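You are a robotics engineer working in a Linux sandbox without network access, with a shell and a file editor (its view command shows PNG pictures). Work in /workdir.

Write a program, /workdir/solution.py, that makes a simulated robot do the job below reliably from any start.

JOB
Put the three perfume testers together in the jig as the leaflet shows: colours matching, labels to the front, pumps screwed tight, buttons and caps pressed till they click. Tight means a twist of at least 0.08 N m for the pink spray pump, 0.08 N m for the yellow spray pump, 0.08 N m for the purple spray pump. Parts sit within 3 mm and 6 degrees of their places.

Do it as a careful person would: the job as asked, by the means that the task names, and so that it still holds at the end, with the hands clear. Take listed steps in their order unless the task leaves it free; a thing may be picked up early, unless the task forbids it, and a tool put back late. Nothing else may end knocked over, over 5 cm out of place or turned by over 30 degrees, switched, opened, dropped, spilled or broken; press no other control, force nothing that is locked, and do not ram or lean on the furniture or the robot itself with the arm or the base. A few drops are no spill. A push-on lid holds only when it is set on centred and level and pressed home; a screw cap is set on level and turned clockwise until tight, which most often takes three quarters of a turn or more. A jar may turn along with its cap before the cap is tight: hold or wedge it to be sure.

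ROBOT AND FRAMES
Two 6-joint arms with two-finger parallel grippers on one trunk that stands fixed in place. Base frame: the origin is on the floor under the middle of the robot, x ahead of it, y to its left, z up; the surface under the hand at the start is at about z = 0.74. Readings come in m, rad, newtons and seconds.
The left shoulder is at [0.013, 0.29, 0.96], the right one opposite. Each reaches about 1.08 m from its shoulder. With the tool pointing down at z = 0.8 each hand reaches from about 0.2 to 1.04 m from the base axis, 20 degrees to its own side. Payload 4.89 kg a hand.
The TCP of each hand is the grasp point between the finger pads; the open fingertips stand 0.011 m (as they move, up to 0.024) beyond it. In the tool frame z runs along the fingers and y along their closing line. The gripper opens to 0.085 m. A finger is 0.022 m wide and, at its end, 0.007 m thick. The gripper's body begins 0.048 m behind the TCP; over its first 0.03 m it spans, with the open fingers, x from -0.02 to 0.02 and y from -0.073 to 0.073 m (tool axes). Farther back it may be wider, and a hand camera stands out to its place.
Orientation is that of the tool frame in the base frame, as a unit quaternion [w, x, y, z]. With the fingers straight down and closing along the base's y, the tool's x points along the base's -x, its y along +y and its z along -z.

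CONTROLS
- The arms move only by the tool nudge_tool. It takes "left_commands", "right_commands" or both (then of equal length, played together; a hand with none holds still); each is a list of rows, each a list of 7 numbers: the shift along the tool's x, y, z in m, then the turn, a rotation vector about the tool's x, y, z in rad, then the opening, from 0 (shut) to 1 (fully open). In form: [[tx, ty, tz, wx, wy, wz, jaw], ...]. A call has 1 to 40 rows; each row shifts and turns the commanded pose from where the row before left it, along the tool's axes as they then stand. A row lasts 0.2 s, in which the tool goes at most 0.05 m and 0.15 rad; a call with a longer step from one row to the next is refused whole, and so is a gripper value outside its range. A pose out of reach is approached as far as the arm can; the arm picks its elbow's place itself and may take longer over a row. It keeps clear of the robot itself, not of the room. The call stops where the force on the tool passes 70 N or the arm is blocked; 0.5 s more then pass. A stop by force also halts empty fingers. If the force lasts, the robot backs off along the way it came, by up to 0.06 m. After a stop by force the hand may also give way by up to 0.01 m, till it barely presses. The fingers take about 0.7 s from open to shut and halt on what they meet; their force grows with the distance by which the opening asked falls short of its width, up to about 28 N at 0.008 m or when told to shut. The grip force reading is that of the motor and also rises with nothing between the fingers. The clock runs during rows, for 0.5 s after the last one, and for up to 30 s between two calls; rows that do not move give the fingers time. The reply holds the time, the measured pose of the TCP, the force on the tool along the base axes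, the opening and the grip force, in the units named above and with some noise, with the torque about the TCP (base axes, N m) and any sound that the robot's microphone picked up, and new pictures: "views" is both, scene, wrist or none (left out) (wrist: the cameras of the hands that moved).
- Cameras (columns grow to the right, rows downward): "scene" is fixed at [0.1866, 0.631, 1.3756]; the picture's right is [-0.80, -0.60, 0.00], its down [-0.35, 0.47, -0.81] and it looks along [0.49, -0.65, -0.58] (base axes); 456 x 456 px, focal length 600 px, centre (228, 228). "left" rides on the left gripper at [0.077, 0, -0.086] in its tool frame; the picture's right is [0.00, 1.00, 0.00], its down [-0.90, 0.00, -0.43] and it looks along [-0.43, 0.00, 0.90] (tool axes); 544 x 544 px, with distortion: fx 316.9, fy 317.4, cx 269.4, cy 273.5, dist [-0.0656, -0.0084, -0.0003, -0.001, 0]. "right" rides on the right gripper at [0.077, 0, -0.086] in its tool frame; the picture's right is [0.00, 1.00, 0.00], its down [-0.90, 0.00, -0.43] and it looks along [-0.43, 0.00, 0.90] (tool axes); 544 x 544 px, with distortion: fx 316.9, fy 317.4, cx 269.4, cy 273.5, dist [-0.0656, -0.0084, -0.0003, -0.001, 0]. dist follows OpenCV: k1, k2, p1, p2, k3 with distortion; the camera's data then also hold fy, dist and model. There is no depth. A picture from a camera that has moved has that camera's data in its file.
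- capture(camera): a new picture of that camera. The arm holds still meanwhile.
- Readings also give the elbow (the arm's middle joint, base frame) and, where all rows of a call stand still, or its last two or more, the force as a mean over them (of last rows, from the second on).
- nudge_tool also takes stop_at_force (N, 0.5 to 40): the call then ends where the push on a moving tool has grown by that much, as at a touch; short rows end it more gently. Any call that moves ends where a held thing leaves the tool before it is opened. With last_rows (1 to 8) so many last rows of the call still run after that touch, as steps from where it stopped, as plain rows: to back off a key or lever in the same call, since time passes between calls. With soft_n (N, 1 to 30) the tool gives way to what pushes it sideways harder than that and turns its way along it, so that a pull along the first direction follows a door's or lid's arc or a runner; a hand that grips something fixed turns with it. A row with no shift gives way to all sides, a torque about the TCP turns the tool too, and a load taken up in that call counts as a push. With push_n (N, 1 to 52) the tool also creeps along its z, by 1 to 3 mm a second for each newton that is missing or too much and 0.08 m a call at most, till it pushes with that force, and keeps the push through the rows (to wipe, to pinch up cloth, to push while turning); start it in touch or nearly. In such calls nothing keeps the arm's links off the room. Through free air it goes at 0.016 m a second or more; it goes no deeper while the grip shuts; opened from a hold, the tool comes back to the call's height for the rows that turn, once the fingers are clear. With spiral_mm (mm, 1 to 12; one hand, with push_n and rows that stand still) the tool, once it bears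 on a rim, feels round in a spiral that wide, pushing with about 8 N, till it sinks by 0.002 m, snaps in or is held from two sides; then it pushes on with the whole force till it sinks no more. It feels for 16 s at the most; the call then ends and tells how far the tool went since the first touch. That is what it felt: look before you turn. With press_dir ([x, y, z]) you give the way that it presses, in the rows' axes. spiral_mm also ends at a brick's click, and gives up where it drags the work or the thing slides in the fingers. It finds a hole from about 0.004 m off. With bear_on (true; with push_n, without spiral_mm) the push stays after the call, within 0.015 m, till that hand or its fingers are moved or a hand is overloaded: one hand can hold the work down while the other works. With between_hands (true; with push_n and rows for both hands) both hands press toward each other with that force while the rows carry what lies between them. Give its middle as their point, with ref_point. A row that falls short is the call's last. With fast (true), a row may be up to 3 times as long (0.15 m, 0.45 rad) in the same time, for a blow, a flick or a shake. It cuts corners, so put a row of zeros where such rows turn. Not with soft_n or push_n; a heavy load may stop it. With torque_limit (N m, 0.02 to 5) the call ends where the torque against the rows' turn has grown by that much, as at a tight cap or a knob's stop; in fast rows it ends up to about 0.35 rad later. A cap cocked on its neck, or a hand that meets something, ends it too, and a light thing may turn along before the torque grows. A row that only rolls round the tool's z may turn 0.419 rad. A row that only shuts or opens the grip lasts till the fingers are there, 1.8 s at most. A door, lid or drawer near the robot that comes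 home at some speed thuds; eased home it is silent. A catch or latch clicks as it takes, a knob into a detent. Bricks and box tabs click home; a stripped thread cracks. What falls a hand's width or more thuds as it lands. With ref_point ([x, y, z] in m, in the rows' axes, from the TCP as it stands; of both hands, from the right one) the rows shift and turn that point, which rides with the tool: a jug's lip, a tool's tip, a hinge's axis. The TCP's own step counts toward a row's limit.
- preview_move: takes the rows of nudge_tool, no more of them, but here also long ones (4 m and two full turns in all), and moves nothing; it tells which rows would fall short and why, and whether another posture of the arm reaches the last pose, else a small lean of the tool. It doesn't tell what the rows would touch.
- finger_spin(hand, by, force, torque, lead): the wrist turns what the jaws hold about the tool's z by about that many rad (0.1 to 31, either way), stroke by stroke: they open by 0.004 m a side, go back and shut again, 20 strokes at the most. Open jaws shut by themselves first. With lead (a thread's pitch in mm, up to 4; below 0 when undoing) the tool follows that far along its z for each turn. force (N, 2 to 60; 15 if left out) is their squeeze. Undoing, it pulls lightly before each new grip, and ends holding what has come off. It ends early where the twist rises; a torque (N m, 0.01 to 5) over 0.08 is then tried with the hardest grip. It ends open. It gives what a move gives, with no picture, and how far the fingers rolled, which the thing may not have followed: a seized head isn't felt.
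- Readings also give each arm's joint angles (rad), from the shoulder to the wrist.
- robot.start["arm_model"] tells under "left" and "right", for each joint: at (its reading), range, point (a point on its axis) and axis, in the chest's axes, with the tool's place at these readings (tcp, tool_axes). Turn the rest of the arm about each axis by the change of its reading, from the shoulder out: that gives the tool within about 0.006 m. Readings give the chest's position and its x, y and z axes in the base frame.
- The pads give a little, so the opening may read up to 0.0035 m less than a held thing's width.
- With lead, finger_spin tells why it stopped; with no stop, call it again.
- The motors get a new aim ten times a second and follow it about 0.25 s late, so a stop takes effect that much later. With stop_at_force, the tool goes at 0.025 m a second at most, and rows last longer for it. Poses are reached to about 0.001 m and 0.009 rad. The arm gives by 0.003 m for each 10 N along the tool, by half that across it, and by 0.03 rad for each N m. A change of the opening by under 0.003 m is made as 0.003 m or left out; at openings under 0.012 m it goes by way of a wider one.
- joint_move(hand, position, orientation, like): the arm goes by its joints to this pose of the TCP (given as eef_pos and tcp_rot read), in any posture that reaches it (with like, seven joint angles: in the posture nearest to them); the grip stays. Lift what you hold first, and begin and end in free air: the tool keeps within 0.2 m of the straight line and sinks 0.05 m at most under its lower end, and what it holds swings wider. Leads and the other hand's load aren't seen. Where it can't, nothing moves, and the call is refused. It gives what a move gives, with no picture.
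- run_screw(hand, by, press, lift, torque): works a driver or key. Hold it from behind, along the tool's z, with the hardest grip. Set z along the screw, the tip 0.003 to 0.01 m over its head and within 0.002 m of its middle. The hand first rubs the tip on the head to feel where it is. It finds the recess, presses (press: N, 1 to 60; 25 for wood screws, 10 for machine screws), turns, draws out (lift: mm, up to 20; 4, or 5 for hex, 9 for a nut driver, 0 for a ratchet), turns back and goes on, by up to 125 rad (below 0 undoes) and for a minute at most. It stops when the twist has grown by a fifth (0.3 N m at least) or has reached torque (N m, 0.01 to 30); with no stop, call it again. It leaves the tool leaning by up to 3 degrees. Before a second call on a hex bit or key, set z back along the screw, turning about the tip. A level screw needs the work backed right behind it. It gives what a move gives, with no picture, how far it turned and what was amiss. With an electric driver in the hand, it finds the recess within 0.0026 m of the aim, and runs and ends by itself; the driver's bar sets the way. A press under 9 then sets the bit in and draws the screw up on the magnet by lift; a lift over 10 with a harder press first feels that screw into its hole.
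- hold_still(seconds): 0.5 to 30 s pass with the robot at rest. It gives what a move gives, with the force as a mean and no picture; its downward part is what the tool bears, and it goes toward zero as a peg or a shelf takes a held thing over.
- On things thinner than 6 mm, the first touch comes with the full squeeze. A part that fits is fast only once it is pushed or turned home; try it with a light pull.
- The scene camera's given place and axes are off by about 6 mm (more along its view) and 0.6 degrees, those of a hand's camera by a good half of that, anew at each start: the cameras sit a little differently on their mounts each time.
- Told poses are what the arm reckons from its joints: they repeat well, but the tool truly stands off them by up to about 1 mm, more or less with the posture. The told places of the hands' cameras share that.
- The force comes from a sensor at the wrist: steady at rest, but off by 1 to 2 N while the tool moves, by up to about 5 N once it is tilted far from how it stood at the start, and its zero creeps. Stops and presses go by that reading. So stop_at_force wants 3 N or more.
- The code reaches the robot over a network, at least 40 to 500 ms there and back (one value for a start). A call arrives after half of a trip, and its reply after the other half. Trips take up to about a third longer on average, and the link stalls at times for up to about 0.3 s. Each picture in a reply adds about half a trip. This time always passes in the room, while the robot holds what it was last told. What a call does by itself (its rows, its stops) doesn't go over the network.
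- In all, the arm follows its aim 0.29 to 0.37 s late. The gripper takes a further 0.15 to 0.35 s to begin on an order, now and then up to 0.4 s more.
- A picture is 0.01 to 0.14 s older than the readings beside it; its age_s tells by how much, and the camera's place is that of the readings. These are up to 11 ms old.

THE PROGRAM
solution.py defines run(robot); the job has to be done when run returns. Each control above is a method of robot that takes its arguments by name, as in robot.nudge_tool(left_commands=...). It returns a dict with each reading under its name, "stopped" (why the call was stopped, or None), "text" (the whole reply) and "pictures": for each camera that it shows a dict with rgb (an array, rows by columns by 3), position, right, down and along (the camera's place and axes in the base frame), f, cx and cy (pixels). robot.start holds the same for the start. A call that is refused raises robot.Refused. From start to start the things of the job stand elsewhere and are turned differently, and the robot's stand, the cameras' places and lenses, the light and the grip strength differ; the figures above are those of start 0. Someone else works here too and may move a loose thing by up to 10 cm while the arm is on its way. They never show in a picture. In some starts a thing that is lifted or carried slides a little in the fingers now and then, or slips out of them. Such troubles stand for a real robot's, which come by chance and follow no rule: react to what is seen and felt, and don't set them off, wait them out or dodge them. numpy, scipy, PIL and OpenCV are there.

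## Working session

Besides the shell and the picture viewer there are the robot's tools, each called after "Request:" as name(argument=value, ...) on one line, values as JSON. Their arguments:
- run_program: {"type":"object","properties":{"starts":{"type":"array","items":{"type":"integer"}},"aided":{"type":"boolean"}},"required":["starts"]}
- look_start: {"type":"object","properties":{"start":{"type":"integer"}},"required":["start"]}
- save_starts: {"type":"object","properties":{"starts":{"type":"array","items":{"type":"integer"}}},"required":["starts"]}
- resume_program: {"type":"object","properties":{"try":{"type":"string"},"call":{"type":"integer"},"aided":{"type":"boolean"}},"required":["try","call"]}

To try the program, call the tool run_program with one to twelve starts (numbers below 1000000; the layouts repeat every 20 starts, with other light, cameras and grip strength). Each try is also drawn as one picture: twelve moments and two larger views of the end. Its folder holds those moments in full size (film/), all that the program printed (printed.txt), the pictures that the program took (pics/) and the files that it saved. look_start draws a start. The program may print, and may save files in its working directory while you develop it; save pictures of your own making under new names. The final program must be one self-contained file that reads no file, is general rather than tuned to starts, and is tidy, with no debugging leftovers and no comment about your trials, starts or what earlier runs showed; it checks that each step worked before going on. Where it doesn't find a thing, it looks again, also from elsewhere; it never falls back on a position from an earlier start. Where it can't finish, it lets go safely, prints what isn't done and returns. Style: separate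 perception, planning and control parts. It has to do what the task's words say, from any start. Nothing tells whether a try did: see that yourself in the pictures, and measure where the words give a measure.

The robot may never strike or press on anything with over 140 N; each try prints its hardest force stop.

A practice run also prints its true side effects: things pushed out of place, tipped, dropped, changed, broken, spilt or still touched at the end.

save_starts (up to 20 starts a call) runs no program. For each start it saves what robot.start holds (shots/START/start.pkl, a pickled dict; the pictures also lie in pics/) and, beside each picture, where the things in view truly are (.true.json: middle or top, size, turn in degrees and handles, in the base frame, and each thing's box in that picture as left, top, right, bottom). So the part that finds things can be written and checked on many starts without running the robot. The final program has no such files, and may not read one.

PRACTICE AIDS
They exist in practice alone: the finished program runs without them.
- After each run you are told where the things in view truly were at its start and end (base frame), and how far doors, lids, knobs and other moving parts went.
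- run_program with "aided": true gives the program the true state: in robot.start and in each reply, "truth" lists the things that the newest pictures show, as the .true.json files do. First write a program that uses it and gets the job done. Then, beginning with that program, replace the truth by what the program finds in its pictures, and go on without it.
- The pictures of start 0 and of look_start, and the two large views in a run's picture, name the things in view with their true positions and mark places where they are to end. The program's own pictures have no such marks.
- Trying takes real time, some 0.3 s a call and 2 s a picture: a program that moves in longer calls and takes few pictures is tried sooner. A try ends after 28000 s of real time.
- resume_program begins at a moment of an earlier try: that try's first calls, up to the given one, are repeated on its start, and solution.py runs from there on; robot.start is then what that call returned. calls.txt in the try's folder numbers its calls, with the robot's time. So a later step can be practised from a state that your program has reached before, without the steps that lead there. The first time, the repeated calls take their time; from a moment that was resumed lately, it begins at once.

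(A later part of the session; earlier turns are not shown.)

```bash
cd /workdir && cat src/20_picture.py src/22_fit.py
```

```text
# ---------------------------------------------------------------------------
# Perception: pictures and the fit of shapes to them
# ---------------------------------------------------------------------------

def likeness(colour, rgb):
    """How well pixels show a colour, 0 to 1; the table is (1, 1, 1) in rgb."""
    if isinstance(colour, tuple):
        return np.minimum(sum(likeness(tone, rgb) for tone in colour), 1.0)
    log = np.log(rgb)
    red, blue, light = log[..., 0] - log[..., 1], log[..., 2] - log[..., 1], log.mean(-1)
    tint, hue, warmth = np.hypot(red, blue), np.degrees(np.arctan2(blue, red)), red - blue
    if colour == "table":
        return ramp(tint, 0.2, 0.12) * ramp(warmth + 0.15 * np.maximum(light, 0), 0.14, 0.08)
    if colour == "white":
        return (ramp(warmth + 0.15 * light, 0.08, 0.16) * ramp(tint, 0.4, 0.3)
                * ramp(red + blue, 0.2, 0.1) * ramp(light, -0.8, -0.5))
    if colour == "wood":
        return ramp(tint, 0.3, 0.4) * ramp(blue, -0.85, -0.7) * ramp(hue, -35, -45)
    if colour == "yellow":
        return ramp(blue, -0.45, -0.7) * ramp(hue, -55, -65)
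    if colour == "pink":
        return ramp(tint, 0.25, 0.4) * ramp(hue, -35, -25) * ramp(hue, 35, 25)
    return ramp(tint, 0.12, 0.25) * ramp(hue, 25, 35) * ramp(hue, 110, 90)


def told_pose(shot):
    u, _, vt = np.linalg.svd(np.array([shot["right"], shot["down"], shot["along"]]).T)
    return Pose(np.array(shot["position"], float), u @ vt)


class Camera:
    """A hand's camera: its told place on the tool, its true seat there, its colour cast."""

    def __init__(self):
        self.mount, self._mounts = None, []
        self.seat = Pose(np.zeros(3), np.eye(3))
        self.table_tint = None
        self.calibrated = False

    def learn_mount(self, tool, shot):
        mount = tool.inverse() @ told_pose(shot)
        self._mounts.append(np.r_[mount.p, turn_vector(mount.R)])
        middle = np.median(self._mounts, axis=0)
        self.mount = Pose(middle[:3], turn(middle[3:]))


class Picture:
    """One picture of a hand's camera, with colours relative to the table's."""

    def __init__(self, shot, camera, gap):
        self.camera, self.gap, self.told = camera, gap, told_pose(shot)
        self.tool = self.told @ camera.mount.inverse()
        self.focal = np.array([shot["f"], shot.get("fy", shot["f"])])
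        self.middle = np.array([shot["cx"], shot["cy"]])
        self.dist = np.array(shot.get("dist", np.zeros(5)), float)
        self.rgb = self._balanced(shot["rgb"])
        self.refresh()

    def _balanced(self, rgb):
        rgb = cv2.GaussianBlur(rgb.astype(np.float32) + 8, (0, 0), 0.6)
        some = rgb[:2 * len(rgb) // 3:4, ::4].reshape(-1, 3)
        if self.camera.table_tint is None:
            self.camera.table_tint = np.median(some / some[:, 1:2], axis=0)
        some = some / self.camera.table_tint
        table = np.ptp(np.log(some), axis=1) < 0.1
        level = np.median(some[table if table.sum() > 200 else slice(None), 1])
        return rgb / (self.camera.table_tint * level)

    def refresh(self):
        """Takes on the camera's seat as it is now known, and masks the gripper."""
        self.eye = self.told @ self.camera.seat
        mask = np.zeros(self.rgb.shape[:2], np.uint8)
        for hull in gripper_hulls(self.gap):
            corners = self.project(self.tool(hull)).astype(np.int32)
            cv2.fillConvexPoly(mask, cv2.convexHull(corners), 1)
        margin = np.ones((3, 3) if self.camera.calibrated else (21, 21))
        self.clear = 1.0 - cv2.dilate(mask, margin).astype(np.float32)

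    def project(self, points):
        local = self.eye.local(points)
        flat = local[..., :2] / np.maximum(local[..., 2:], 0.005)
        x, y = flat[..., 0], flat[..., 1]
        r2 = np.minimum(x * x + y * y, 2.5)
        k1, k2, p1, p2, _ = self.dist
        skew = np.stack([2 * p1 * x * y + p2 * (r2 + 2 * x * x),
                         p1 * (r2 + 2 * y * y) + 2 * p2 * x * y], -1)
        bent = flat * (1 + k1 * r2 + k2 * r2 * r2)[..., None] + skew * (r2 < 2.5)[..., None]
        return bent * self.focal + self.middle

    def at_height(self, pixel, z):
        """The point at height z that a pixel shows."""
        matrix = np.eye(3)
        matrix[[0, 1], [0, 1]], matrix[:2, 2] = self.focal, self.middle
        flat = cv2.undistortPoints(np.array([[pixel]], float), matrix, self.dist)[0, 0]
        ray = self.eye.R @ np.append(flat, 1.0)
        return self.eye.p + ray * (z - self.eye.p[2]) / min(ray[2], -1e-3)

    def sample(self, pixels):
        """Colours at these pixels, and whether the camera has a clear view there."""
        grid = np.clip(pixels, -50, 5000).astype(np.float32).reshape(len(pixels), -1, 2)
        rgb = cv2.remap(self.rgb, grid, None, cv2.INTER_LINEAR, borderMode=cv2.BORDER_REPLICATE)
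        clear = cv2.remap(self.clear, grid, None, cv2.INTER_LINEAR) > 0.99
        return rgb.reshape(pixels.shape[:-1] + (3,)), clear.reshape(pixels.shape[:-1])


@dataclass
class Edges:
    """Points on a piece's outline, and how far outward the picture shows an edge."""
    picture: Picture
    points: np.ndarray
    normals: np.ndarray
    offsets: np.ndarray
    seen: np.ndarray
    found: np.ndarray
    merged: np.ndarray  # the same colour goes on outside the outline

    def rates(self, shifts, rotations, pivot):
        """Pixels that the found points go outward for one unit of each motion."""
        points = self.points[self.found, None]
        steps = shifts + np.cross(rotations, points - pivot)
        flow = self.picture.project(points + 0.01 * steps) - self.picture.project(points)
        return 100 * (flow * self.normals[self.found, None]).sum(-1)


def outline(picture, vertices):
    """Evenly spread points on the outline of a convex body, with outward normals."""
    pixels = picture.project(vertices)
    first = cv2.convexHull(pixels.astype(np.float32), returnPoints=False)[:, 0]
    second = np.roll(first, -1)
    sides = pixels[second] - pixels[first]
    lengths = norm(sides) + 1e-9
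    ends = np.cumsum(lengths)
    count = int(np.clip(ends[-1] / 3, 16, 160))
    along = (np.arange(count) + 0.5) * ends[-1] / count
    i = np.searchsorted(ends, along)
    share = ((ends[i] - along) / lengths[i])[:, None]
    points = vertices[first[i]] * share + vertices[second[i]] * (1 - share)
    return points, np.c_[sides[i, 1], -sides[i, 0]] / lengths[i, None]


def find_edges(picture, piece, colour, pose, reach):
    """Looks across a piece's outline, up to reach pixels, for where its colour ends."""
    points, normals = outline(picture, pose(piece.vertices))
    across = np.arange(-reach - 3.0, reach + 3.1, 0.5)
    rgb, clear = picture.sample(picture.project(points)[:, None] + normals[:, None] * across[:, None])

    def beside(values, first):
        count = len(across) - 12
        return sum(values[:, first + k:first + k + count] for k in range(3)) / 3

    own = likeness(colour if piece.colour == "own" else piece.colour, rgb)
    step = beside(own, 0) - beside(own, 10)
    usable = beside(clear * 1.0, 0) + beside(clear * 1.0, 10) > 1.9
    if piece.veiled_by:
        usable &= beside(likeness(piece.veiled_by, rgb) * (rgb.mean(-1) > 1.05), 10) < 0.5
    hue = rgb - 0.7 * rgb.mean(-1, keepdims=True)
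    slope = norm(hue[:, 4:] - hue[:, :-4])
    nearness = np.exp(-0.5 * (across[6:-6] / reach) ** 2)
    best = (usable * ramp(step, 0.1, 0.5) * slope[:, 4:-4] * nearness).argmax(1)
    rows = np.arange(len(points))
    around = slope[rows[:, None], best[:, None] + 4 + np.arange(-2, 3)]
    around = np.maximum(around - 0.7 * around.max(1, keepdims=True), 0.0) + 1e-9
    offsets = across[best + 6] + around @ np.arange(-1.0, 1.1, 0.5) / around.sum(1)
    seen = usable[:, usable.shape[1] // 2] & (pose.local(points)[:, 2] > piece.edges_above)
    found = seen & usable[rows, best] & (step[rows, best] > 0.3)
    return Edges(picture, points, normals, offsets, seen, found, seen & ~found & (own.mean(1) > 0.8))


def robust_step(rates, offsets, so_far, reach):
    """The motion that brings outlines onto edges, held back by a unit prior."""
    step = np.zeros(len(so_far))
    for scale in np.maximum(reach * np.array([1.0, 0.5, 0.3, 0.2]), 0.5):
        weighted = rates.T / (1 + ((offsets - rates @ step) / scale) ** 2)
        step = np.linalg.solve(weighted @ rates + np.eye(len(step)), weighted @ offsets - so_far)
    return step


def motions(shifts=(), rotations=()):
    """The ways a thing may move in a fit, each as large as is to be expected."""
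    none = np.zeros(3)
    return (np.array([*shifts, *[none for _ in rotations]]),
            np.array([*[none for _ in shifts], *rotations]))


ON_TABLE = motions([0.01 * X, 0.01 * Y], [0.3 * Z])
SLIGHTLY = motions([0.001 * X, 0.001 * Y], [0.005 * Z])


def fit(pictures, pieces, colour, pose, freedom=ON_TABLE, reaches=(8, 5, 3, 2), pivot=None):
    """Moves a pose until the pieces' outlines lie on the edges in the pictures."""
    shifts, rotations = freedom
    pivot = pose.p if pivot is None else pivot
    start, amounts = pose, np.zeros(len(shifts))
    for reach in reaches:
        edges = [find_edges(picture, piece, colour, pose, reach)
                 for picture in pictures for piece in pieces]
        rates = np.concatenate([e.rates(shifts, rotations, pivot + amounts @ shifts) for e in edges])
        amounts = amounts + robust_step(
            rates, np.concatenate([e.offsets[e.found] for e in edges]), amounts, reach)
        pose = start.turned_about(pivot, amounts @ rotations).moved(amounts @ shifts)
    return pose


def agreement(pictures, pieces, colour, pose, within=1.5, lenient=False):
    """How much of the outlines is in view, in pictures, and the share of it on edges.

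    If lenient, stretches in front of a like colour count as out of view.
    """
    seen, met = np.zeros((2, len(pieces)))
    for picture in pictures:
        for i, piece in enumerate(pieces):
            edges = find_edges(picture, piece, colour, pose, 3)
            if np.ptp(picture.project(edges.points), axis=0).max() > 12:
                seen[i] += edges.seen.mean() - lenient * edges.merged.mean()
                met[i] += (edges.found & (abs(edges.offsets) < within)).mean()
    return seen.max(), met.sum() / max(seen.sum(), 1e-9)


def calibrate(camera, pictures, jig):
    """Finds a camera's true seat, and the jig, from pictures at several wrist rolls."""
    seat_shifts, seat_rotations = motions(0.003 * np.eye(3), 0.005 * np.eye(3))
    jig_shifts, jig_rotations = ON_TABLE
    start, amounts = jig, np.zeros(9)
    for reach in (14, 8, 4, 2, 2):
        rates, offsets = [], []
        for picture in pictures:
            edges, eye = find_edges(picture, JIG.pieces[0], JIG.colour, jig, reach), picture.eye
            rates.append(np.c_[edges.rates(jig_shifts, jig_rotations, jig.p),
                               -edges.rates(seat_shifts @ eye.R.T, seat_rotations @ eye.R.T, eye.p)])
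            offsets.append(edges.offsets[edges.found])
        amounts = amounts + robust_step(np.concatenate(rates), np.concatenate(offsets), amounts, reach)
        jig = start.moved(amounts[:3] @ jig_shifts, amounts[:3] @ jig_rotations)
        camera.seat = Pose(amounts[3:] @ seat_shifts, turn(amounts[3:] @ seat_rotations))
        for picture in pictures:
            picture.refresh()
    return jig
```

```bash
cd /workdir && cat src/24_find.py
```

```text
# ---------------------------------------------------------------------------
# Perception: finding the things
# ---------------------------------------------------------------------------

def find_fixture(pictures, fixture):
    """The pose of a fixture, by its ground plan with bare table around it, or None."""
    cell, plan = 0.005, fixture.solids[0]
    grid = np.stack(np.mgrid[0.3:1.3:cell, -0.65:0.65:cell], -1)
    own, views, bare = np.zeros((3,) + grid.shape[:2], np.float32)
    points = np.dstack([grid, np.full(own.shape, TABLE + fixture.plan_height)])
    for picture in pictures:
        rgb, clear = picture.sample(picture.project(points))
        own += clear * likeness(fixture.colour, rgb)
        views += clear
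        bare = np.maximum(bare, clear * likeness("table", rgb))
    own = own / np.maximum(views, 1) - bare
    span = int(np.hypot(plan.half_x, plan.half_y) / cell) + 5
    offsets = np.stack(np.mgrid[-span:span + 1, -span:span + 1], -1) * cell
    best, pose = -np.inf, None
    for yaw in np.radians(np.arange(-88, 90, 4)):
        outside = (abs(offsets @ turn(yaw * Z)[:2, :2]) - (plan.half_x, plan.half_y)).max(-1)
        inner, ring = outside < 0, (outside > 0) & (outside < 0.02)
        score = (cv2.filter2D(own, -1, inner / inner.sum(), borderType=cv2.BORDER_CONSTANT)
                 + cv2.filter2D(bare, -1, ring / ring.sum(), borderType=cv2.BORDER_CONSTANT))
        if score.max() > best:
            best, pose = score.max(), upright(*grid.reshape(-1, 2)[score.argmax()], TABLE, yaw)
    pose = fit(pictures, fixture.pieces, fixture.colour, pose, reaches=(14, 8, 5, 3))
    _, met = agreement(pictures, fixture.pieces, fixture.colour, pose, within=3)
    return pose if best > 1.0 and met > 0.4 else None


def blobs(picture, colour):
    """The middles and areas of the patches of a colour, in pixels."""
    mask = ((likeness(colour, picture.rgb) > 0.5) * picture.clear).astype(np.uint8)
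    mask = cv2.morphologyEx(mask, cv2.MORPH_OPEN, np.ones((4, 4)))
    mask = cv2.morphologyEx(mask, cv2.MORPH_CLOSE, np.ones((3, 3)))
    _, _, stats, middles = cv2.connectedComponentsWithStats(mask)
    return zip(middles[1:], stats[1:, cv2.CC_STAT_AREA])


def ways_to_rest(kind, upset):
    """Poses, at the base's axis, in which a part may be found; more of them if it may be upset."""
    yaws, level = np.arange(12) * np.pi / 6, TABLE + (BLOCK_HEIGHT if kind is PUMP else 0.0)
    ways = [upright(0, 0, level, yaw) for yaw in yaws[:3 if kind is BOTTLE else 1]]
    if upset or kind is CAP:
        ways += [Pose((support + kind.width / 2) * Z, turn(yaw * Z) @ turn(np.pi / 2 * Y))
                 for yaw in yaws[:6 if kind in (BUTTON, CAP) else 12] for support in {TABLE, level}]
    return ways


def in_view(pictures, point, world):
    """The pictures that have a clear sight of a point."""
    return [picture for picture in pictures
            if picture.sample(picture.project(point[None]))[1][0]
            and not world.leaflet_hides(point, picture.eye.p)]


def has_colour(pictures, part, pose):
    """Whether what is at a pose has the part's colour rather than another tester's."""
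    samples = [picture.sample(picture.project(pose(part.kind.swatch))) for picture in pictures]
    rgb = np.concatenate([rgb[clear] for rgb, clear in samples])
    others = tuple(colour for colour in COLOURS if colour != part.colour)
    return (likeness(part.tones, rgb).sum() > 0.3 * len(rgb)
            and likeness(part.colour, rgb).sum() >= likeness(others, rgb).sum())


def guesses(picture, part, world, upset):
    """Rough poses at which a part would account for a patch of its colour."""
    for pixel, area in blobs(picture, part.colour):
        for way, rest in enumerate(ways_to_rest(part.kind, upset)):
            pose = rest.moved(picture.at_height(pixel, part.middle(rest)[2]) - part.middle(rest))
            corners = picture.project(pose(part.kind.pieces[0].vertices)).astype(np.float32)
            if 0.3 < area / (cv2.contourArea(cv2.convexHull(corners)) + 1) < 2.2 and world.has_room(part, pose):
                yield way, pose


def find_part(pictures, part, world, upset=True):
    """The pose at which the pictures best show such a part lying loose, or None."""
    best, found, tried = 0.0, None, []
    for picture in pictures:
        for way, pose in guesses(picture, part, world, upset):
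            middle, pieces = part.middle(pose), part.kind.shown(pose)
            views = in_view(pictures, middle, world)
            if picture not in views or any(w == way and norm(m - middle) < 0.005 for w, m in tried):
                continue
            tried.append((way, middle))
            pose = fit([picture], pieces, part.tones, pose, reaches=(9, 5, 3), pivot=middle)
            if agreement([picture], pieces, part.tones, pose)[1] < 0.4:
                continue
            pose = fit(views, pieces, part.tones, pose, reaches=(4, 3, 2), pivot=middle)
            seen, met = agreement(views, pieces, part.tones, pose)
            score = (met + agreement(views, pieces, part.tones, pose, within=0.7)[1]) * seen / (seen + 0.1)
            if (score > best and met > 0.45 and seen > 0.5
                    and world.has_room(part, pose) and has_colour(views, part, pose)):
                best, found = score, pose
    return found


def face_views(pictures, world, points, normal, least=0.3):
    """The colours at points of a flat face, and how squarely it is seen, by picture."""
    middle = points.mean(0)
    for picture in in_view(pictures, middle, world):
        sight = picture.eye.p - middle
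        squareness = sight @ normal / norm(sight)
        rgb, clear = picture.sample(picture.project(points))
        if squareness > least and clear.mean() > 0.8:
            yield rgb[clear], squareness / norm(sight)


def label_signs(pictures, world, part):
    """For each side of a bottle, from 1 for a label to -1 for none; 0 if it isn't seen."""
    patch = np.stack(np.mgrid[-0.02:-0.02:1j, -0.01:0.01:9j, 0.024:0.036:7j], -1).reshape(-1, 3)
    signs = []
    for quarter in range(4):
        side = Pose(part.pose.p, part.pose.R @ turn(quarter * np.pi / 2 * Z))
        total, weights = 0.0, 0.5
        for rgb, weight in face_views(pictures, world, side(patch), -side.R[:, 0], 0.35):
            liquid = np.maximum(likeness(part.colour, rgb), likeness("wood", rgb))
            total += weight * (likeness("white", rgb) - liquid).mean()
            weights += weight
        signs.append(total / weights)
    return np.array(signs)


def turned_to_label(pose, signs):
    """A bottle's pose with its label on the -x side, or None if the signs leave doubt."""
    best, second = np.sort(signs)[:-3:-1]
    if second < 0.15 and best > 0.35 or second < -0.35 and best > -0.15:
        return Pose(pose.p, pose.R @ turn(signs.argmax() * np.pi / 2 * Z))
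    return None


def end_relief(pictures, world, part, pose):
    """How unevenly lit the end at a part's origin looks, as a hollow does; None if unseen."""
    points = np.concatenate([circle(share * part.kind.width, 0.0, 16) for share in (0.05, 0.2, 0.3, 0.42)])
    views = list(face_views(pictures, world, pose(points), -pose.axis, 0.42))
    if not views:
        return None
    rgb, _ = max(views, key=lambda view: view[1])
    return np.subtract(*np.percentile(np.log(rgb.mean(-1)), (88, 12)))


def end_over_end(part, pose):
    """The pose of a cap or button that fills the same space the other way round."""
    return Pose(pose(part.kind.height * Z), pose.R @ turn(np.pi * X))


def track(pictures, part, pose, reaches=(8, 5, 3, 2)):
    """A resting part's pose, fitted from near it, or None if the pictures don't show it there."""
    pieces = part.kind.shown(pose)
    pose = fit(pictures, pieces, part.tones, pose, reaches=reaches, pivot=part.middle(pose))
    seen, met = agreement(pictures, pieces, part.tones, pose, within=2, lenient=True)
    return pose if seen > 0.15 and met > 0.45 and has_colour(pictures, part, pose) else None


def moved_to(pictures, part, world):
    """The new pose of a loose part that the pictures show away from its place, or None."""
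    views = in_view(pictures, part.middle(), world)
    if not views or track(views, part, part.pose):
        return None
    pose = find_part(pictures, part, world)
    return pose if pose and 0.01 < norm(part.middle(pose) - part.middle()) < 0.13 else None


def in_hand(picture, part, hold):
    """A held part's pose in the tool's frame, and whether it has slid or swung on the pads."""
    pose, (x, y, z) = picture.tool @ hold, picture.tool.R.T
    pieces, pads = part.kind.shown(pose), pose(part.kind.grip * Z)

    def score(candidate):
        seen, met = agreement([picture], pieces, part.tones, candidate, within=1.5, lenient=True)
        return met * seen / (seen + 0.05)

    steady = fit([picture], pieces, part.tones, pose, motions([0.001 * y], [0.01 * pose.axis]), (3, 2))
    sliding = motions([0.0015 * x, 0.001 * y, 0.004 * z], [0.1 * y])
    starts = [steady.moved(shift * z) for shift in (0.0, -0.004, 0.004)]
    starts += [steady.turned_about(pads, swing * y) for swing in (-0.3, -0.15, 0.15, 0.3)]
    moved = max((fit([picture], pieces, part.tones, start, sliding, (6, 3, 2), pads) for start in starts),
                key=score)
    far = norm(moved(part.kind.grip * Z) - pads) > 0.002 or norm(moved.axis - pose.axis) > 0.07
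    slid = far and score(moved) > score(steady) + 0.2
    return picture.tool.inverse() @ (moved if slid else steady), slid


def seat_seen(picture, part, world):
    """Where a part has to go, going by what it is to sit on, as this picture shows that."""
    seat = world.seat(part)
    if part.kind is BOTTLE:
        jig = world.fixtures[JIG]
        seen = fit([picture], JIG.pieces, JIG.colour, jig, SLIGHTLY, (5, 3, 2)) @ jig.inverse() @ seat
    else:
        base = world.part(KINDS[KINDS.index(part.kind) - 1], part.tester)
        seen = track([picture], base, base.pose, (5, 3, 2))
    if seen is None or norm((seen.p - seat.p)[:2]) > 0.004:
        return seat
    shift, sight = (seen.p - seat.p) * (X + Y), seen.p - picture.eye.p
    slant = sight * (X + Y) / norm(sight)
    return seat.moved(shift - 0.7 * (shift @ slant) * slant)  # a slanting view tells little of distance
```

```bash
cd /workdir && cat src/30_plan.py
```

```text
# ---------------------------------------------------------------------------
# Planning
# ---------------------------------------------------------------------------

SIDE = {"left": 1.0, "right": -1.0}
ARM_BASE = np.array([0.06, 0.42, 0.96])  # the left arm's; the right one's is opposite
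UPPER_ARM, FOREARM, WRIST_ASIDE, WRIST_LINK, HAND_LENGTH = 0.425, 0.392, 0.134, 0.1, 0.242
MAX_STRETCH, MAX_ROLL, MAX_LEAN = 0.803, 2.95, 1.05
CAMERA_MOUNT = np.array([0.077, 0.0, -0.086])
OPEN = 0.085
RELEASE = 0.012  # how much wider than a part the fingers open to let it go
HOVER = 0.05  # height over a grasp from which the part is looked at
SIGHTING = 0.055  # height over the first touch from which the tester is looked at
CARRY = 0.073  # height over the table that clears a loose part wherever it stands
YAWS = np.arange(-12, 12) * np.pi / 12


def bearing(hand, wrist):
    """The heading of the plane in which the arm bends to put its wrist there."""
    offset = wrist - ARM_BASE * (1, SIDE[hand], 1)
    return heading(offset) + np.arcsin(np.clip(SIDE[hand] * WRIST_ASIDE / norm(offset[..., :2]), -1, 1))


def unwound(hand, stances):
    """The same stances, with their yaws within the wrist's one turn."""
    stances = np.array(stances, float)
    wrist = stances[..., :3] - HAND_LENGTH * tool_axes(stances[..., 3], stances[..., 4])[..., 2]
    plane = bearing(hand, wrist)
    stances[..., 3] = plane + wrap(stances[..., 3] - plane)
    return stances


def posture(hand, stances):
    """Whether the arm reaches the stances, how far it stretches, and points of its links."""
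    axes = tool_axes(stances[..., 3], stances[..., 4])
    wrist = stances[..., :3] - HAND_LENGTH * axes[..., 2]
    plane = bearing(hand, wrist)
    normal = np.stack([-np.sin(plane), np.cos(plane), 0 * plane], -1)
    link = np.cross(axes[..., 2], normal)
    link /= norm(link)[..., None]
    roll = np.arctan2((axes[..., 1] * -link).sum(-1), (axes[..., 0] * -link).sum(-1))
    roll += 2 * np.pi * np.round((stances[..., 3] - plane - roll) / (2 * np.pi))
    joint = wrist - WRIST_LINK * link
    span = joint + SIDE[hand] * WRIST_ASIDE * normal - ARM_BASE * (1, SIDE[hand], 1)
    stretch = norm(span)[..., None]
    near = (FOREARM ** 2 - UPPER_ARM ** 2 + stretch ** 2) / (2 * stretch)
    bend = np.sqrt(np.maximum(FOREARM ** 2 - near ** 2, 0))
    forearm = (bend * np.cross(span, normal) - near * span) / stretch
    forearm_end = joint + SIDE[hand] * 0.127 * normal
    points = [wrist, joint, forearm_end] + [forearm_end + share * forearm for share in (0.25, 0.5)]
    reached = (stretch[..., 0] < MAX_STRETCH) & (stretch[..., 0] > 0.22) & (abs(roll) < MAX_ROLL)
    return reached, stretch[..., 0], np.stack(points, -2)


def hand_spheres(gap):
    """Rows of x, y, z and radius in the tool frame: the fingertips', and all the others."""
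    tip, face = finger_reach(gap), gap / 2
    tips, rest = [], [(0, 0, -0.1, 0.05), (0, 0, -0.16, 0.068), (0.083, 0, -0.098, 0.036)]
    for side in (-1, 1):
        tips += [(x, side * (face + 0.004), tip - back, 0.0045)
                 for x in (-0.007, 0, 0.007) for back in (0.004, 0.013, 0.024)]
        rest += [(0, side * (face + 0.007), tip - 0.028, 0.009),
                 (0, side * (face + 0.012), tip - 0.046, 0.013),
                 (0, side * (face + 0.026), tip - 0.056, 0.012),
                 (0, side * 0.05, -0.075, 0.026)]
    return np.array(tips), np.array(rest)


def taps(kind, count, phase):
    """Errors of aim to try, the least first: rows of ahead, aside and turn."""
    k = np.arange(count)
    radius, angle = 0.8 * kind.play * np.sqrt(k + np.sign(k)), phase + 2.4 * (k - 1)
    return np.c_[1.25 * radius * np.cos(angle), 0.8 * radius * np.sin(angle),
                 0.015 * np.sin(1.7 * k) * ramp(k, 2, 8)]


@dataclass
class Grasp:
    hand: str
    stance: np.ndarray
    opening: float
    direct: bool = True  # the part needn't be set down on its way


class Planner:
    """Chooses grasps, looks and routes that the arms reach and that touch nothing."""

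    def __init__(self, world):
        self.world = world
        self.tried = []  # parts with grasps of them; another attempt is better made another way

    def clearance(self, hand, stances, gap, without=(), load=None, floor=0.0):
        """The least free space round the arm and its load; -1 where it doesn't reach."""
        reached, _, links = posture(hand, stances)
        tips, rest = hand_spheres(gap)
        carried = np.zeros((0, 4)) if load is None else np.c_[load, np.zeros(len(load))]
        spheres = np.r_[tips, rest, carried]
        axes = tool_axes(stances[..., 3], stances[..., 4])
        points = np.concatenate(
            [stances[..., None, :3] + spheres[:, :3] @ np.swapaxes(axes, -1, -2), links], -2)
        radii = np.r_[spheres[:, 3], np.full(links.shape[-2], 0.075)]
        free = np.full(reached.shape, -1.0)
        points = points[reached]
        over_table = (points[..., 2] - TABLE - floor - radii)[..., len(tips):]
        free[reached] = np.minimum((self.world.distance(points, without) - radii).min(-1),
                                   over_table.min(-1) + 0.003)
        return free

    def effort(self, hand, stances, gap, without, rise):
        """The cost of coming straight down to stances; infinite where that can't be done."""
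        column = np.stack([raised(stances, share * rise) for share in (0.0, 0.25, 0.5, 1.0)])
        free = self.clearance(hand, column, gap, without).min(0)
        stretch = posture(hand, stances)[1]
        roll = abs(stances[..., 3] - bearing(hand, stances[..., :3]))
        lean = abs(stances[..., 4])
        cost = (2 * ramp(free, 0.014, 0.002) + ramp(stretch, 0.75, MAX_STRETCH) + 0.08 * roll
                + ramp(roll, 2.6, MAX_ROLL) + 0.4 * ramp(lean, 0.1, 0.2) + 1.5 * lean ** 2)
        return np.where((free > 0.002) & (lean < MAX_LEAN), cost, np.inf)

    def route(self, hand, start, goal, gap, without=(), load=None):
        """Stances that lead up, across and down from start to goal, or None."""
        levels = (0.0, 0.84, 0.87, 0.9, 0.93, 0.96, 1.0, 1.06)
        paths = []
        for first in sorted({max(start[2], level) for level in levels}):
            for last in sorted({max(goal[2], level) for level in levels}):
                a, b = raised(start, first - start[2]), raised(goal, last - goal[2])
                inward = (a + b) / 2
                inward[[0, 2]] = min(inward[0], 0.6), max(first, last)
                paths += [np.array([start, a, b, goal]), np.array([start, a, inward, b, goal])]
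        paths.sort(key=lambda path: norm(np.diff(path[:, :3], axis=0)).sum() + 0.01 * len(path))
        for margin, floor in ((0.022, CARRY), (0.022, 0.0), (0.008, 0.0)):
            for path in paths:
                across = np.concatenate([np.linspace(a, b, 20) for a, b in zip(path[1:-2], path[2:-1])])
                if self.clearance(hand, across, gap, without, load, floor).min() > margin:
                    return path[1:]
        return None

    def grasps(self, part, pose):
        """Stances in which the pads close across a part, level and clear of its support."""
        kind = part.kind
        if abs(pose.axis[2]) < 0.7:
            yaws = heading(pose.axis) + np.array([0, np.pi])
        else:
            yaws = pose.yaw + (YAWS[::6] if kind is BOTTLE else YAWS)
        pitches = (0.0, -0.22, 0.22, -0.44, 0.44, 0.6, 0.7, 0.79, 0.88, 0.97)
        yaw, pitch = np.array([(yaw, pitch) for yaw in yaws for pitch in pitches]).T
        return self.grasp_stances(part, pose, yaw, pitch)

    @staticmethod
    def grasp_stances(part, pose, yaw, pitch):
        kind = part.kind
        grip = pose(kind.grip * Z)
        support = pose.p[2] if pose.axis[2] > 0.7 else TABLE
        toward_corner = np.clip(pitch / 0.7, -1, 1)
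        dip = 0.011 * (1 - abs(toward_corner)) * abs(np.sin(pitch))
        depth = np.minimum(kind.depth, grip[2] - support - 0.0025 - dip)
        axes = tool_axes(yaw, pitch)
        pad_end = finger_reach(kind.width) * axes[..., 2] - 0.011 * toward_corner[..., None] * axes[..., 0]
        return np.concatenate([grip - depth[..., None] * Z - pad_end, np.stack([yaw, pitch], -1)], -1)

    @staticmethod
    def stances_for(hand, hold, place, yaws, lean=0.0):
        """Stances that put a held part's origin at a place, leaning it by lean from upright."""
        pitch = wrap(np.arctan2(hold.axis[0], -hold.axis[2]) + lean)
        yaws = np.atleast_1d(yaws)
        tcp = place - tool_axes(yaws, pitch) @ hold.p
        return unwound(hand, np.c_[tcp, yaws, np.full(len(yaws), pitch)])

    def seatings(self, hand, part, hold, seat, yaws):
        """Stances that put a held part at a seat; a bottle's label leaves only one."""
        if part.kind is BOTTLE:
            yaws = seat.yaw + heading(hold.R[1]) - np.pi / 2
        return self.stances_for(hand, hold, seat.p, yaws)

    def fitting(self, hand, part, hold):
        """The best stance that puts a held part on its tester, and its cost."""
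        stances = self.seatings(hand, part, hold, self.world.seat(part), YAWS)
        tester = tuple(p for p in self.world.parts if p is part or (p.fitted and p.tester == part.tester))
        cost = self.effort(hand, stances, part.kind.width + RELEASE, tester, part.kind.entry + SIGHTING)
        return stances[cost.argmin()], cost.min()

    def pickings(self, part, pose):
        """All the grasps that can be made, with their costs, the cheapest first."""
        without = (part, BLOCK) if part.kind is PUMP and pose.axis[2] > 0.7 else (part,)
        options = []
        for hand in HANDS:
            stances = unwound(hand, self.grasps(part, pose))
            dislike = ramp(SIDE[hand] * pose.p[1], 0.15, -0.15) + sum(
                0.7 * (norm(stances[:, 3:] - grasp.stance[3:]) < 0.4)
                for other, grasp in self.tried if other is part and grasp.hand == hand)
            for slack, extra in ((0.02, 0.0), (0.009, 1.0)):
                opening = part.kind.width + slack
                costs = self.effort(hand, stances, opening, without, HOVER) + dislike + extra
                options += [(cost, Grasp(hand, stance, opening))
                            for cost, stance in zip(costs, stances) if np.isfinite(cost)]
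        return sorted(options, key=lambda option: option[0])

    def direct_grasp(self, part, pose):
        """The best grasp from which the part can go straight onto its tester, or None."""
        best, least = None, np.inf
        for cost, grasp in self.pickings(part, pose):
            if cost >= least:
                break
            cost += self.fitting(grasp.hand, part, tool_pose(grasp.stance).inverse() @ pose)[1]
            if cost < least:
                best, least = grasp, cost
        return best

    def rests(self, hand, part, hold, near):
        """Stances that set a held part down on free table, with its poses, the best first."""
        kind, options = part.kind, []
        spots = np.stack(np.mgrid[0.46:0.8:0.06, -0.36:0.43:0.06, TABLE:TABLE:1j], -1).reshape(-1, 3)
        spots = spots[self.world.distance(spots + 0.015 * Z, (part,)) > 0.07]
        spots = spots[np.argsort(norm(spots - near) + norm(spots - (0.6, 0.2 * SIDE[hand], TABLE)))[:6]]
        ways = [] if kind is BOTTLE else [(spots + kind.width / 2 * Z, lean, 1.0)
                                          for lean in (-np.pi / 2, np.pi / 2)]
        if kind is not PUMP:
            ways.append((spots, 0.0, 0.0))
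        elif part.pose.axis[2] > 0.7:
            ways.append(([part.pose.p], 0.0, 0.0))  # a pump stands only in its hole in the block
        for places, lean, extra in ways:
            stances = np.concatenate(
                [self.stances_for(hand, hold, place, YAWS[::2], lean) for place in places])
            costs = self.effort(hand, stances, kind.width + RELEASE, (part,), HOVER)
            options += zip(costs + extra + norm(stances[:, :3] - near), stances)
        options.sort(key=lambda option: option[0])
        return [(stance, tool_pose(stance) @ hold) for cost, stance in options if np.isfinite(cost)]

    def way_station(self, hand, part, hold, near):
        """A stance that sets a held part down where it can be taken straight to its tester."""
        for stance, rest in self.rests(hand, part, hold, near)[:24]:
            if self.direct_grasp(part, rest):
                return stance
        return None

    def grasp(self, part):
        """A grasp that takes a part to its tester, or else to a better place on the table."""
        direct = self.direct_grasp(part, part.pose)
        if direct:
            return direct
        for _, grasp in self.pickings(part, part.pose)[:12]:
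            hold = tool_pose(grasp.stance).inverse() @ part.pose
            if self.way_station(grasp.hand, part, hold, part.pose.p) is not None:
                return replace(grasp, direct=False)
        return None

    def adjusted(self, grasp, part):
        """The stance of the same grasp, on the part as it has now been seen."""
        yaw = grasp.stance[3]
        if abs(part.pose.axis[2]) < 0.7:
            yaw += wrap(heading(part.pose.axis) - yaw, np.pi)
        elif part.kind is BOTTLE:
            yaw += wrap(part.pose.yaw - yaw, np.pi / 2)
        return self.grasp_stances(part, part.pose, yaw, grasp.stance[4])

    def look(self, point, side, slant, hands=HANDS):
        """A hand and stance whose camera sees a point from a side, at a slant from upright."""
        options = np.array([(side + turned, distance, 2 * abs(turned) + 5 * distance)
                            for turned in (0, -0.3, 0.3, -0.6, 0.6) for distance in (0.24, 0.29, 0.35)])
        sides, distance, cost = options.T
        eyes = point + distance[:, None] * np.c_[
            np.sin(slant) * np.cos(sides), np.sin(slant) * np.sin(sides), np.full(len(sides), np.cos(slant))]
        tcp = eyes - tool_axes(sides + np.pi, 0.0) @ CAMERA_MOUNT
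        best = (np.inf, None)
        for hand in hands:
            stances = unwound(hand, np.c_[tcp, sides + np.pi, 0 * sides])
            total = np.where(self.clearance(hand, stances, OPEN) > 0.025,
                             cost + 2 * ramp(SIDE[hand] * point[1], 0.1, -0.2), np.inf)
            if total.min() < best[0]:
                best = (total.min(), (hand, stances[total.argmin()]))
        return best[1]
```

```bash
cd /workdir && cat src/40_control.py src/45_scout.py
```

```text
# ---------------------------------------------------------------------------
# Control
# ---------------------------------------------------------------------------

SAFE_HEIGHT = 1.04  # the fingers clear the leaflet
PARKED = {hand: np.array([0.45, 0.48 * SIDE[hand], SAFE_HEIGHT, 0.0, 0.0]) for hand in HANDS}
SQUEEZE = 0.01  # an opening this far short of a part's width gives the full grip


class Setback(Exception):
    """A step did not work out; it may be tried again."""


class Arm:
    """Moves one arm by stances, and takes the pictures of its camera."""

    def __init__(self, robot, hand):
        self.robot, self.hand, self.camera = robot, hand, Camera()
        self.reply = robot.start
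        self.opening = self.gap
        self.clicked = False
        self.aim = self.stance = None
        self._take_measured()

    @property
    def gap(self):
        return self.reply[f"{self.hand}_finger_gap"]

    @property
    def tool(self):
        axes = Rotation.from_quat(np.roll(self.reply[f"{self.hand}_tcp_rot"], -1)).as_matrix()
        return Pose(np.array(self.reply[f"{self.hand}_eef_pos"]), axes)

    def _take_measured(self):
        """Goes on from the measured pose, after the arm has left the commanded one."""
        self.aim = self.tool
        axes = self.aim.R
        self.stance = unwound(self.hand, np.r_[
            self.aim.p, heading(axes[:, 1]) - np.pi / 2, np.arctan2(axes[2, 0], -axes[2, 2])])

    def _row_to(self, pose):
        step = self.aim.inverse() @ pose
        self.aim = pose
        return np.r_[step.p, turn_vector(step.R), min(self.opening / OPEN, 1.0)].tolist()

    def _send(self, rows, **options):
        for first in range(0, len(rows), 40):
            self.reply = self.robot.nudge_tool(**{f"{self.hand}_commands": rows[first:first + 40]}, **options)
            self.clicked |= any(sound in str(self.reply.get("heard")) for sound in ("snap", "click"))
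            if self.reply["stopped"]:
                self._take_measured()
                return False
        return True

    def move(self, path, step=0.035, rest=1, **options):
        """Goes through stances, then rests for some rows; False if it didn't get there."""
        rows = []
        for goal in np.atleast_2d(path):
            change = goal - self.stance
            count = int(np.ceil(max(norm(change[:3]) / step, norm(change[3:]) / 0.12)))
            rows += [self._row_to(tool_pose(stance))
                     for stance in np.linspace(self.stance, goal, count + 1)[1:]]
            self.stance = goal
        rows += [self._row_to(tool_pose(self.stance)) for _ in range(max(rest, not rows))]
        if not self._send(rows, **options):
            return False
        miss = self.tool.p - self.aim.p
        twist = turn_vector(self.tool.R @ self.aim.R.T)
        if norm(miss) > 0.012 or norm(twist) > 0.06:
            self._take_measured()
            return False
        self.aim = self.aim.moved((0.9 if norm(miss) > 0.0015 else 0.4) * miss, 0.4 * twist)
        return True

    def go(self, path, **options):
        if not self.move(path, **options):
            raise Setback(self.reply["stopped"] or f"the {self.hand} arm fell short")

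    def rise(self, height, rest=1):
        self.go(raised(self.stance, height), step=0.015, rest=rest)

    def settle(self, stance, within):
        """Goes to a stance and corrects until the TCP is that close to it sideways."""
        for _ in range(7):
            self.go(stance)
            if norm((self.tool.p - stance[:3])[:2]) < within:
                break

    def press(self, stance, force):
        """Creeps toward a stance until something pushes back; True if something did."""
        return not self.move(stance, step=0.02, rest=0, stop_at_force=force)

    def set_opening(self, opening):
        self.opening = opening
        self._send([self._row_to(self.aim)])

    def spin(self, angle, **options):
        """Turns what is between the fingers; gives how far they rolled, and if it came tight."""
        self.reply = self.robot.finger_spin(hand=self.hand, by=angle, **options)
        self.opening = self.gap
        self._take_measured()
        return abs(self.reply.get("fingers rolled", 0.0)), "torque" in str(self.reply["stopped"])

    def look(self):
        shot = self.robot.capture(camera=self.hand)["pictures"][self.hand]
        self.camera.learn_mount(self.tool, shot)
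        return Picture(shot, self.camera, self.gap)


class Hands:
    """Both arms, of which one at a time is out over the table, and what that one holds."""

    def __init__(self, robot, planner):
        self.planner = planner
        self.arms = {hand: Arm(robot, hand) for hand in HANDS}
        self.arm = self.arms["right"]
        self.held = self.hold = None  # a part, and its pose in the tool's frame

    def raise_both(self):
        for arm in self.arms.values():
            arm.go(raised(arm.stance, max(SAFE_HEIGHT - arm.stance[2], 0)))

    def park(self):
        self.travel(PARKED[self.arm.hand], OPEN)

    def use(self, hand):
        if self.arm.hand != hand:
            self.park()
            self.arm = self.arms[hand]
        return self.arm

    def travel(self, goal, opening=None):
        """Goes to a stance by a free route, with what the hand holds."""
        arm, without, load, rest = self.arm, (), None, 2
        if self.held:
            without = (self.held,)
            load = self.hold(np.concatenate([solid.corners() for solid in self.held.kind.solids]))
        path = self.planner.route(arm.hand, arm.stance, goal, max(arm.gap, opening or 0), without, load)
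        if path is None:
            raise Setback(f"there is no free way for the {arm.hand} arm")
        if opening is not None and abs(opening - arm.opening) > 0.001:
            if path[0][2] > arm.stance[2]:
                arm.go(path[0], rest=0)
            arm.opening, rest = opening, 3
        arm.go(path, rest=rest)

    def grip(self, part):
        """Shuts the fingers on a part that is between them; False if they didn't meet it."""
        arm, opening = self.arm, self.arm.opening
        arm.set_opening(part.kind.width - SQUEEZE)
        if abs(arm.gap - part.kind.width) > 0.003:
            arm.set_opening(opening)
            return False
        hold = arm.tool.inverse() @ part.pose
        self.held, self.hold = part, hold.moved(-hold(part.kind.grip * Z)[1] * Y)
        return True

    def check_grip(self):
        """Makes sure that the fingers are still kept apart by what they took."""
        if self.held and self.arm.gap < self.held.kind.width - SQUEEZE / 2:
            self.held.lose(self.arm.tool @ self.hold)
            self.held = None
            raise Setback("it slipped from the fingers")

    def release(self, pose):
        self.check_grip()
        self.arm.set_opening(self.held.kind.width + RELEASE)
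        self.held.pose, self.held = pose, None


# ---------------------------------------------------------------------------
# Looking about
# ---------------------------------------------------------------------------

SURVEY = {"left": [(0.56, 0.1), (0.8, 0.14), (0.82, 0.42), (0.55, 0.4)],
          "right": [(0.56, -0.1), (0.8, -0.14), (0.8, -0.34), (0.55, -0.34)]}
SURVEY_SHIFTS = ((0.0, 0.0), (-0.07, 0.04), (-0.03, -0.05))
JIG_VIEWS = ((0.02, 0.08, 0.13, 0.0), (0.02, -0.08, 0.13, 0.0), (0.0, 0.0, 0.14, 1.4),  # x, y, z, roll
             (0.0, 0.0, 0.16, 2.7), (0.0, 0.0, 0.16, -2.7), (0.0, 0.0, 0.14, -1.4))


class Scout:
    """Takes the hands' cameras to where they see the things, and keeps the world true."""

    def __init__(self, world, planner, hands):
        self.world, self.planner, self.hands = world, planner, hands
        self.pictures = []  # the latest ones, for as long as nothing has moved

    def look_from(self, hand, stance):
        arm = self.hands.use(hand)
        self.hands.travel(stance, OPEN)
        self.pictures = self.pictures[-11:] + [arm.look()]
        return self.pictures[-1]

    def look_at(self, point, side, slant):
        """A picture of a point from a side, or None if no camera gets there."""
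        view = self.planner.look(point, side, slant)
        return view and self.look_from(*view)

    def survey(self, shift):
        """Pictures of the whole table from above."""
        self.pictures = []
        for hand in HANDS:
            for x, y in SURVEY[hand]:
                self.look_from(hand, np.array([x + shift[0], y + shift[1], SAFE_HEIGHT, 0.0, 0.0]))

    def take_stock(self):
        """Finds the fixtures, the true seats of the cameras, and the parts that show."""
        fixtures = self.world.fixtures
        for shift in SURVEY_SHIFTS:
            self.survey(shift)
            for fixture in (JIG, BLOCK, LEAFLET):
                pose = fixtures.get(fixture) or find_fixture(self.pictures, fixture)
                if pose:
                    fixtures[fixture] = pose
            if len(fixtures) == 3:
                break
        else:
            raise Setback("the jig, the pump block and the leaflet were not all found")
        survey = list(self.pictures)
        first, second = (self.calibrate_camera(hand, survey) for hand in reversed(HANDS))
        fixtures[JIG] = upright(*(first.p + second.p) / 2, (first.yaw + second.yaw) / 2)
        fixtures[BLOCK] = fit(survey, BLOCK.pieces, BLOCK.colour, fixtures[BLOCK])
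        self.pictures = survey
        self.find_missing()
        note("survey", self.world)
        for bottle in self.world.parts:
            if bottle.kind is BOTTLE and bottle.pose:
                self.read_label(bottle)

    def calibrate_camera(self, hand, survey):
        """Finds a camera's true seat from pictures of the jig; gives the jig's pose by them."""
        camera, jig = self.hands.arms[hand].camera, self.world.fixtures[JIG]
        pictures = [picture for picture in survey if picture.camera is camera]
        for *offset, roll in JIG_VIEWS:
            place = jig(np.array(offset))
            stance = np.r_[place, roll and bearing(hand, place) + roll, 0.0]
            if self.planner.clearance(hand, stance[None], OPEN)[0] > 0.025:
                pictures.append(self.look_from(hand, stance))
        jig = calibrate(camera, pictures, jig)
        if agreement(pictures, JIG.pieces, JIG.colour, jig)[1] < 0.6:
            raise Setback(f"the {hand} camera's pictures of the jig don't agree")
        camera.calibrated = True
        for picture in pictures:
            picture.refresh()
        return jig

    def find_missing(self):
        """Looks in the latest pictures for the parts whose places aren't known."""
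        for part in self.world.parts:
            if part.pose is None:
                part.pose = find_part(self.pictures, part, self.world)

    def locate(self, part):
        """Looks for a part where it went astray, and then all over the table."""
        if part.pose is None and part.lost_at is not None:
            self.pictures = []
            for side in (np.pi, np.pi / 2, -np.pi / 2):
                self.look_at(np.r_[part.lost_at[:2], TABLE + 0.08], side, 0.25)
            self.notice_moves(self.pictures)
            self.find_missing()
            seat = self.world.seat(part)
            if part.pose is None and norm((part.lost_at - seat.p)[:2]) < 0.03:
                part.pose = track(self.pictures, part, seat)
            note("refound", part, part.pose)
        for shift in SURVEY_SHIFTS:
            if part.pose is None:
                self.survey(shift)
                self.notice_moves(self.pictures)
                self.find_missing()
        if part.pose is None:
            raise Setback("it was not found")

    def notice_moves(self, pictures, but=None):
        """Takes note of loose parts that are seen away from their places; True if any are."""
        moved = False
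        for part in self.world.parts:
            if part.pose and not part.fitted and part is not but:
                pose = moved_to(pictures, part, self.world)
                if pose:
                    note("moved", part, pose)
                    part.pose, part.oriented, moved = pose, False, True
        return moved

    def follow(self, part, pictures, within):
        """A part's pose in new pictures; it has to be about where it was."""
        pose = track(pictures, part, part.pose)
        if pose is None or norm(part.middle(pose) - part.middle()) > within:
            part.lose()
            raise Setback("it is not where it was")
        return pose

    def look_again(self, part, side, slant):
        picture = self.look_at(part.middle(), side, slant)
        if picture:
            self.follow(part, [picture], 0.006)

    def read_label(self, bottle):
        """Turns a bottle's pose to its label, if that shows; gives the signs of its sides."""
        signs = label_signs(self.pictures, self.world, bottle)
        pose = turned_to_label(bottle.pose, signs)
        bottle.pose, bottle.oriented = pose or bottle.pose, bool(pose)
        return signs

    def find_label(self, bottle):
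        """Looks at a bottle's sides, the least known first, until it is seen which has the label."""
        sides, tried = bottle.pose.yaw + np.pi + np.arange(4) * np.pi / 2, np.zeros(4)
        while True:
            signs = self.read_label(bottle)
            note("label", bottle, signs, bottle.oriented)
            if bottle.oriented:
                return
            if tried.all():
                bottle.lose()
                raise Setback("its label was not seen")
            quarter = (3 * abs(signs) + 0.3 * np.cos(sides) + 10 * tried).argmin()
            tried[quarter] = 1
            self.look_again(bottle, sides[quarter], 0.75)

    def find_open_end(self, part):
        """Looks at both ends of a lying cap or button, and turns its pose to suit."""
        for side in heading(part.pose.axis) + np.array([0, np.pi]):
            self.look_again(part, side, 0.8)
        ways = (part.pose, end_over_end(part, part.pose))
        relief = [end_relief(self.pictures[-2:], self.world, part, pose) for pose in ways]
        note("relief", part, relief)
        part.pose = ways[np.argmax([0.25 if value is None else value for value in relief])]

    def orient(self, part):
        if part.kind is BOTTLE and not part.oriented:
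            self.find_label(part)
        elif part.kind is not PUMP and abs(part.pose.axis[2]) < 0.7 and not part.oriented:
            self.find_open_end(part)
        part.oriented = True

    def confirm(self, part):
        """Makes sure that a part has stayed on its tester, a bottle with its label to the front."""
        seat = self.world.seat(part)
        self.pictures = [self.hands.arm.look()]
        note("done", part, self.pictures[0])
        for side in (np.pi, 2.0, -2.0):
            pose = track(self.pictures[-1:], part, seat)
            if pose and norm(pose.p - seat.p) < 0.004:
                break
            self.look_at(part.middle(), side, 0.5)
        else:
            self.survey(SURVEY_SHIFTS[0])
            elsewhere = find_part(self.pictures, part, self.world)
            if elsewhere:
                part.pose, part.oriented = elsewhere, False
                raise Setback("it did not stay on its tester")
        if part.kind is BOTTLE:
            self.look_at(part.middle(), seat.yaw + np.pi, 0.75)
            note("front", part, label_signs(self.pictures[-1:], self.world, part))
            if label_signs(self.pictures[-1:], self.world, part)[0] < 0:
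                part.oriented = False
                raise Setback("its label is not to the front")
```

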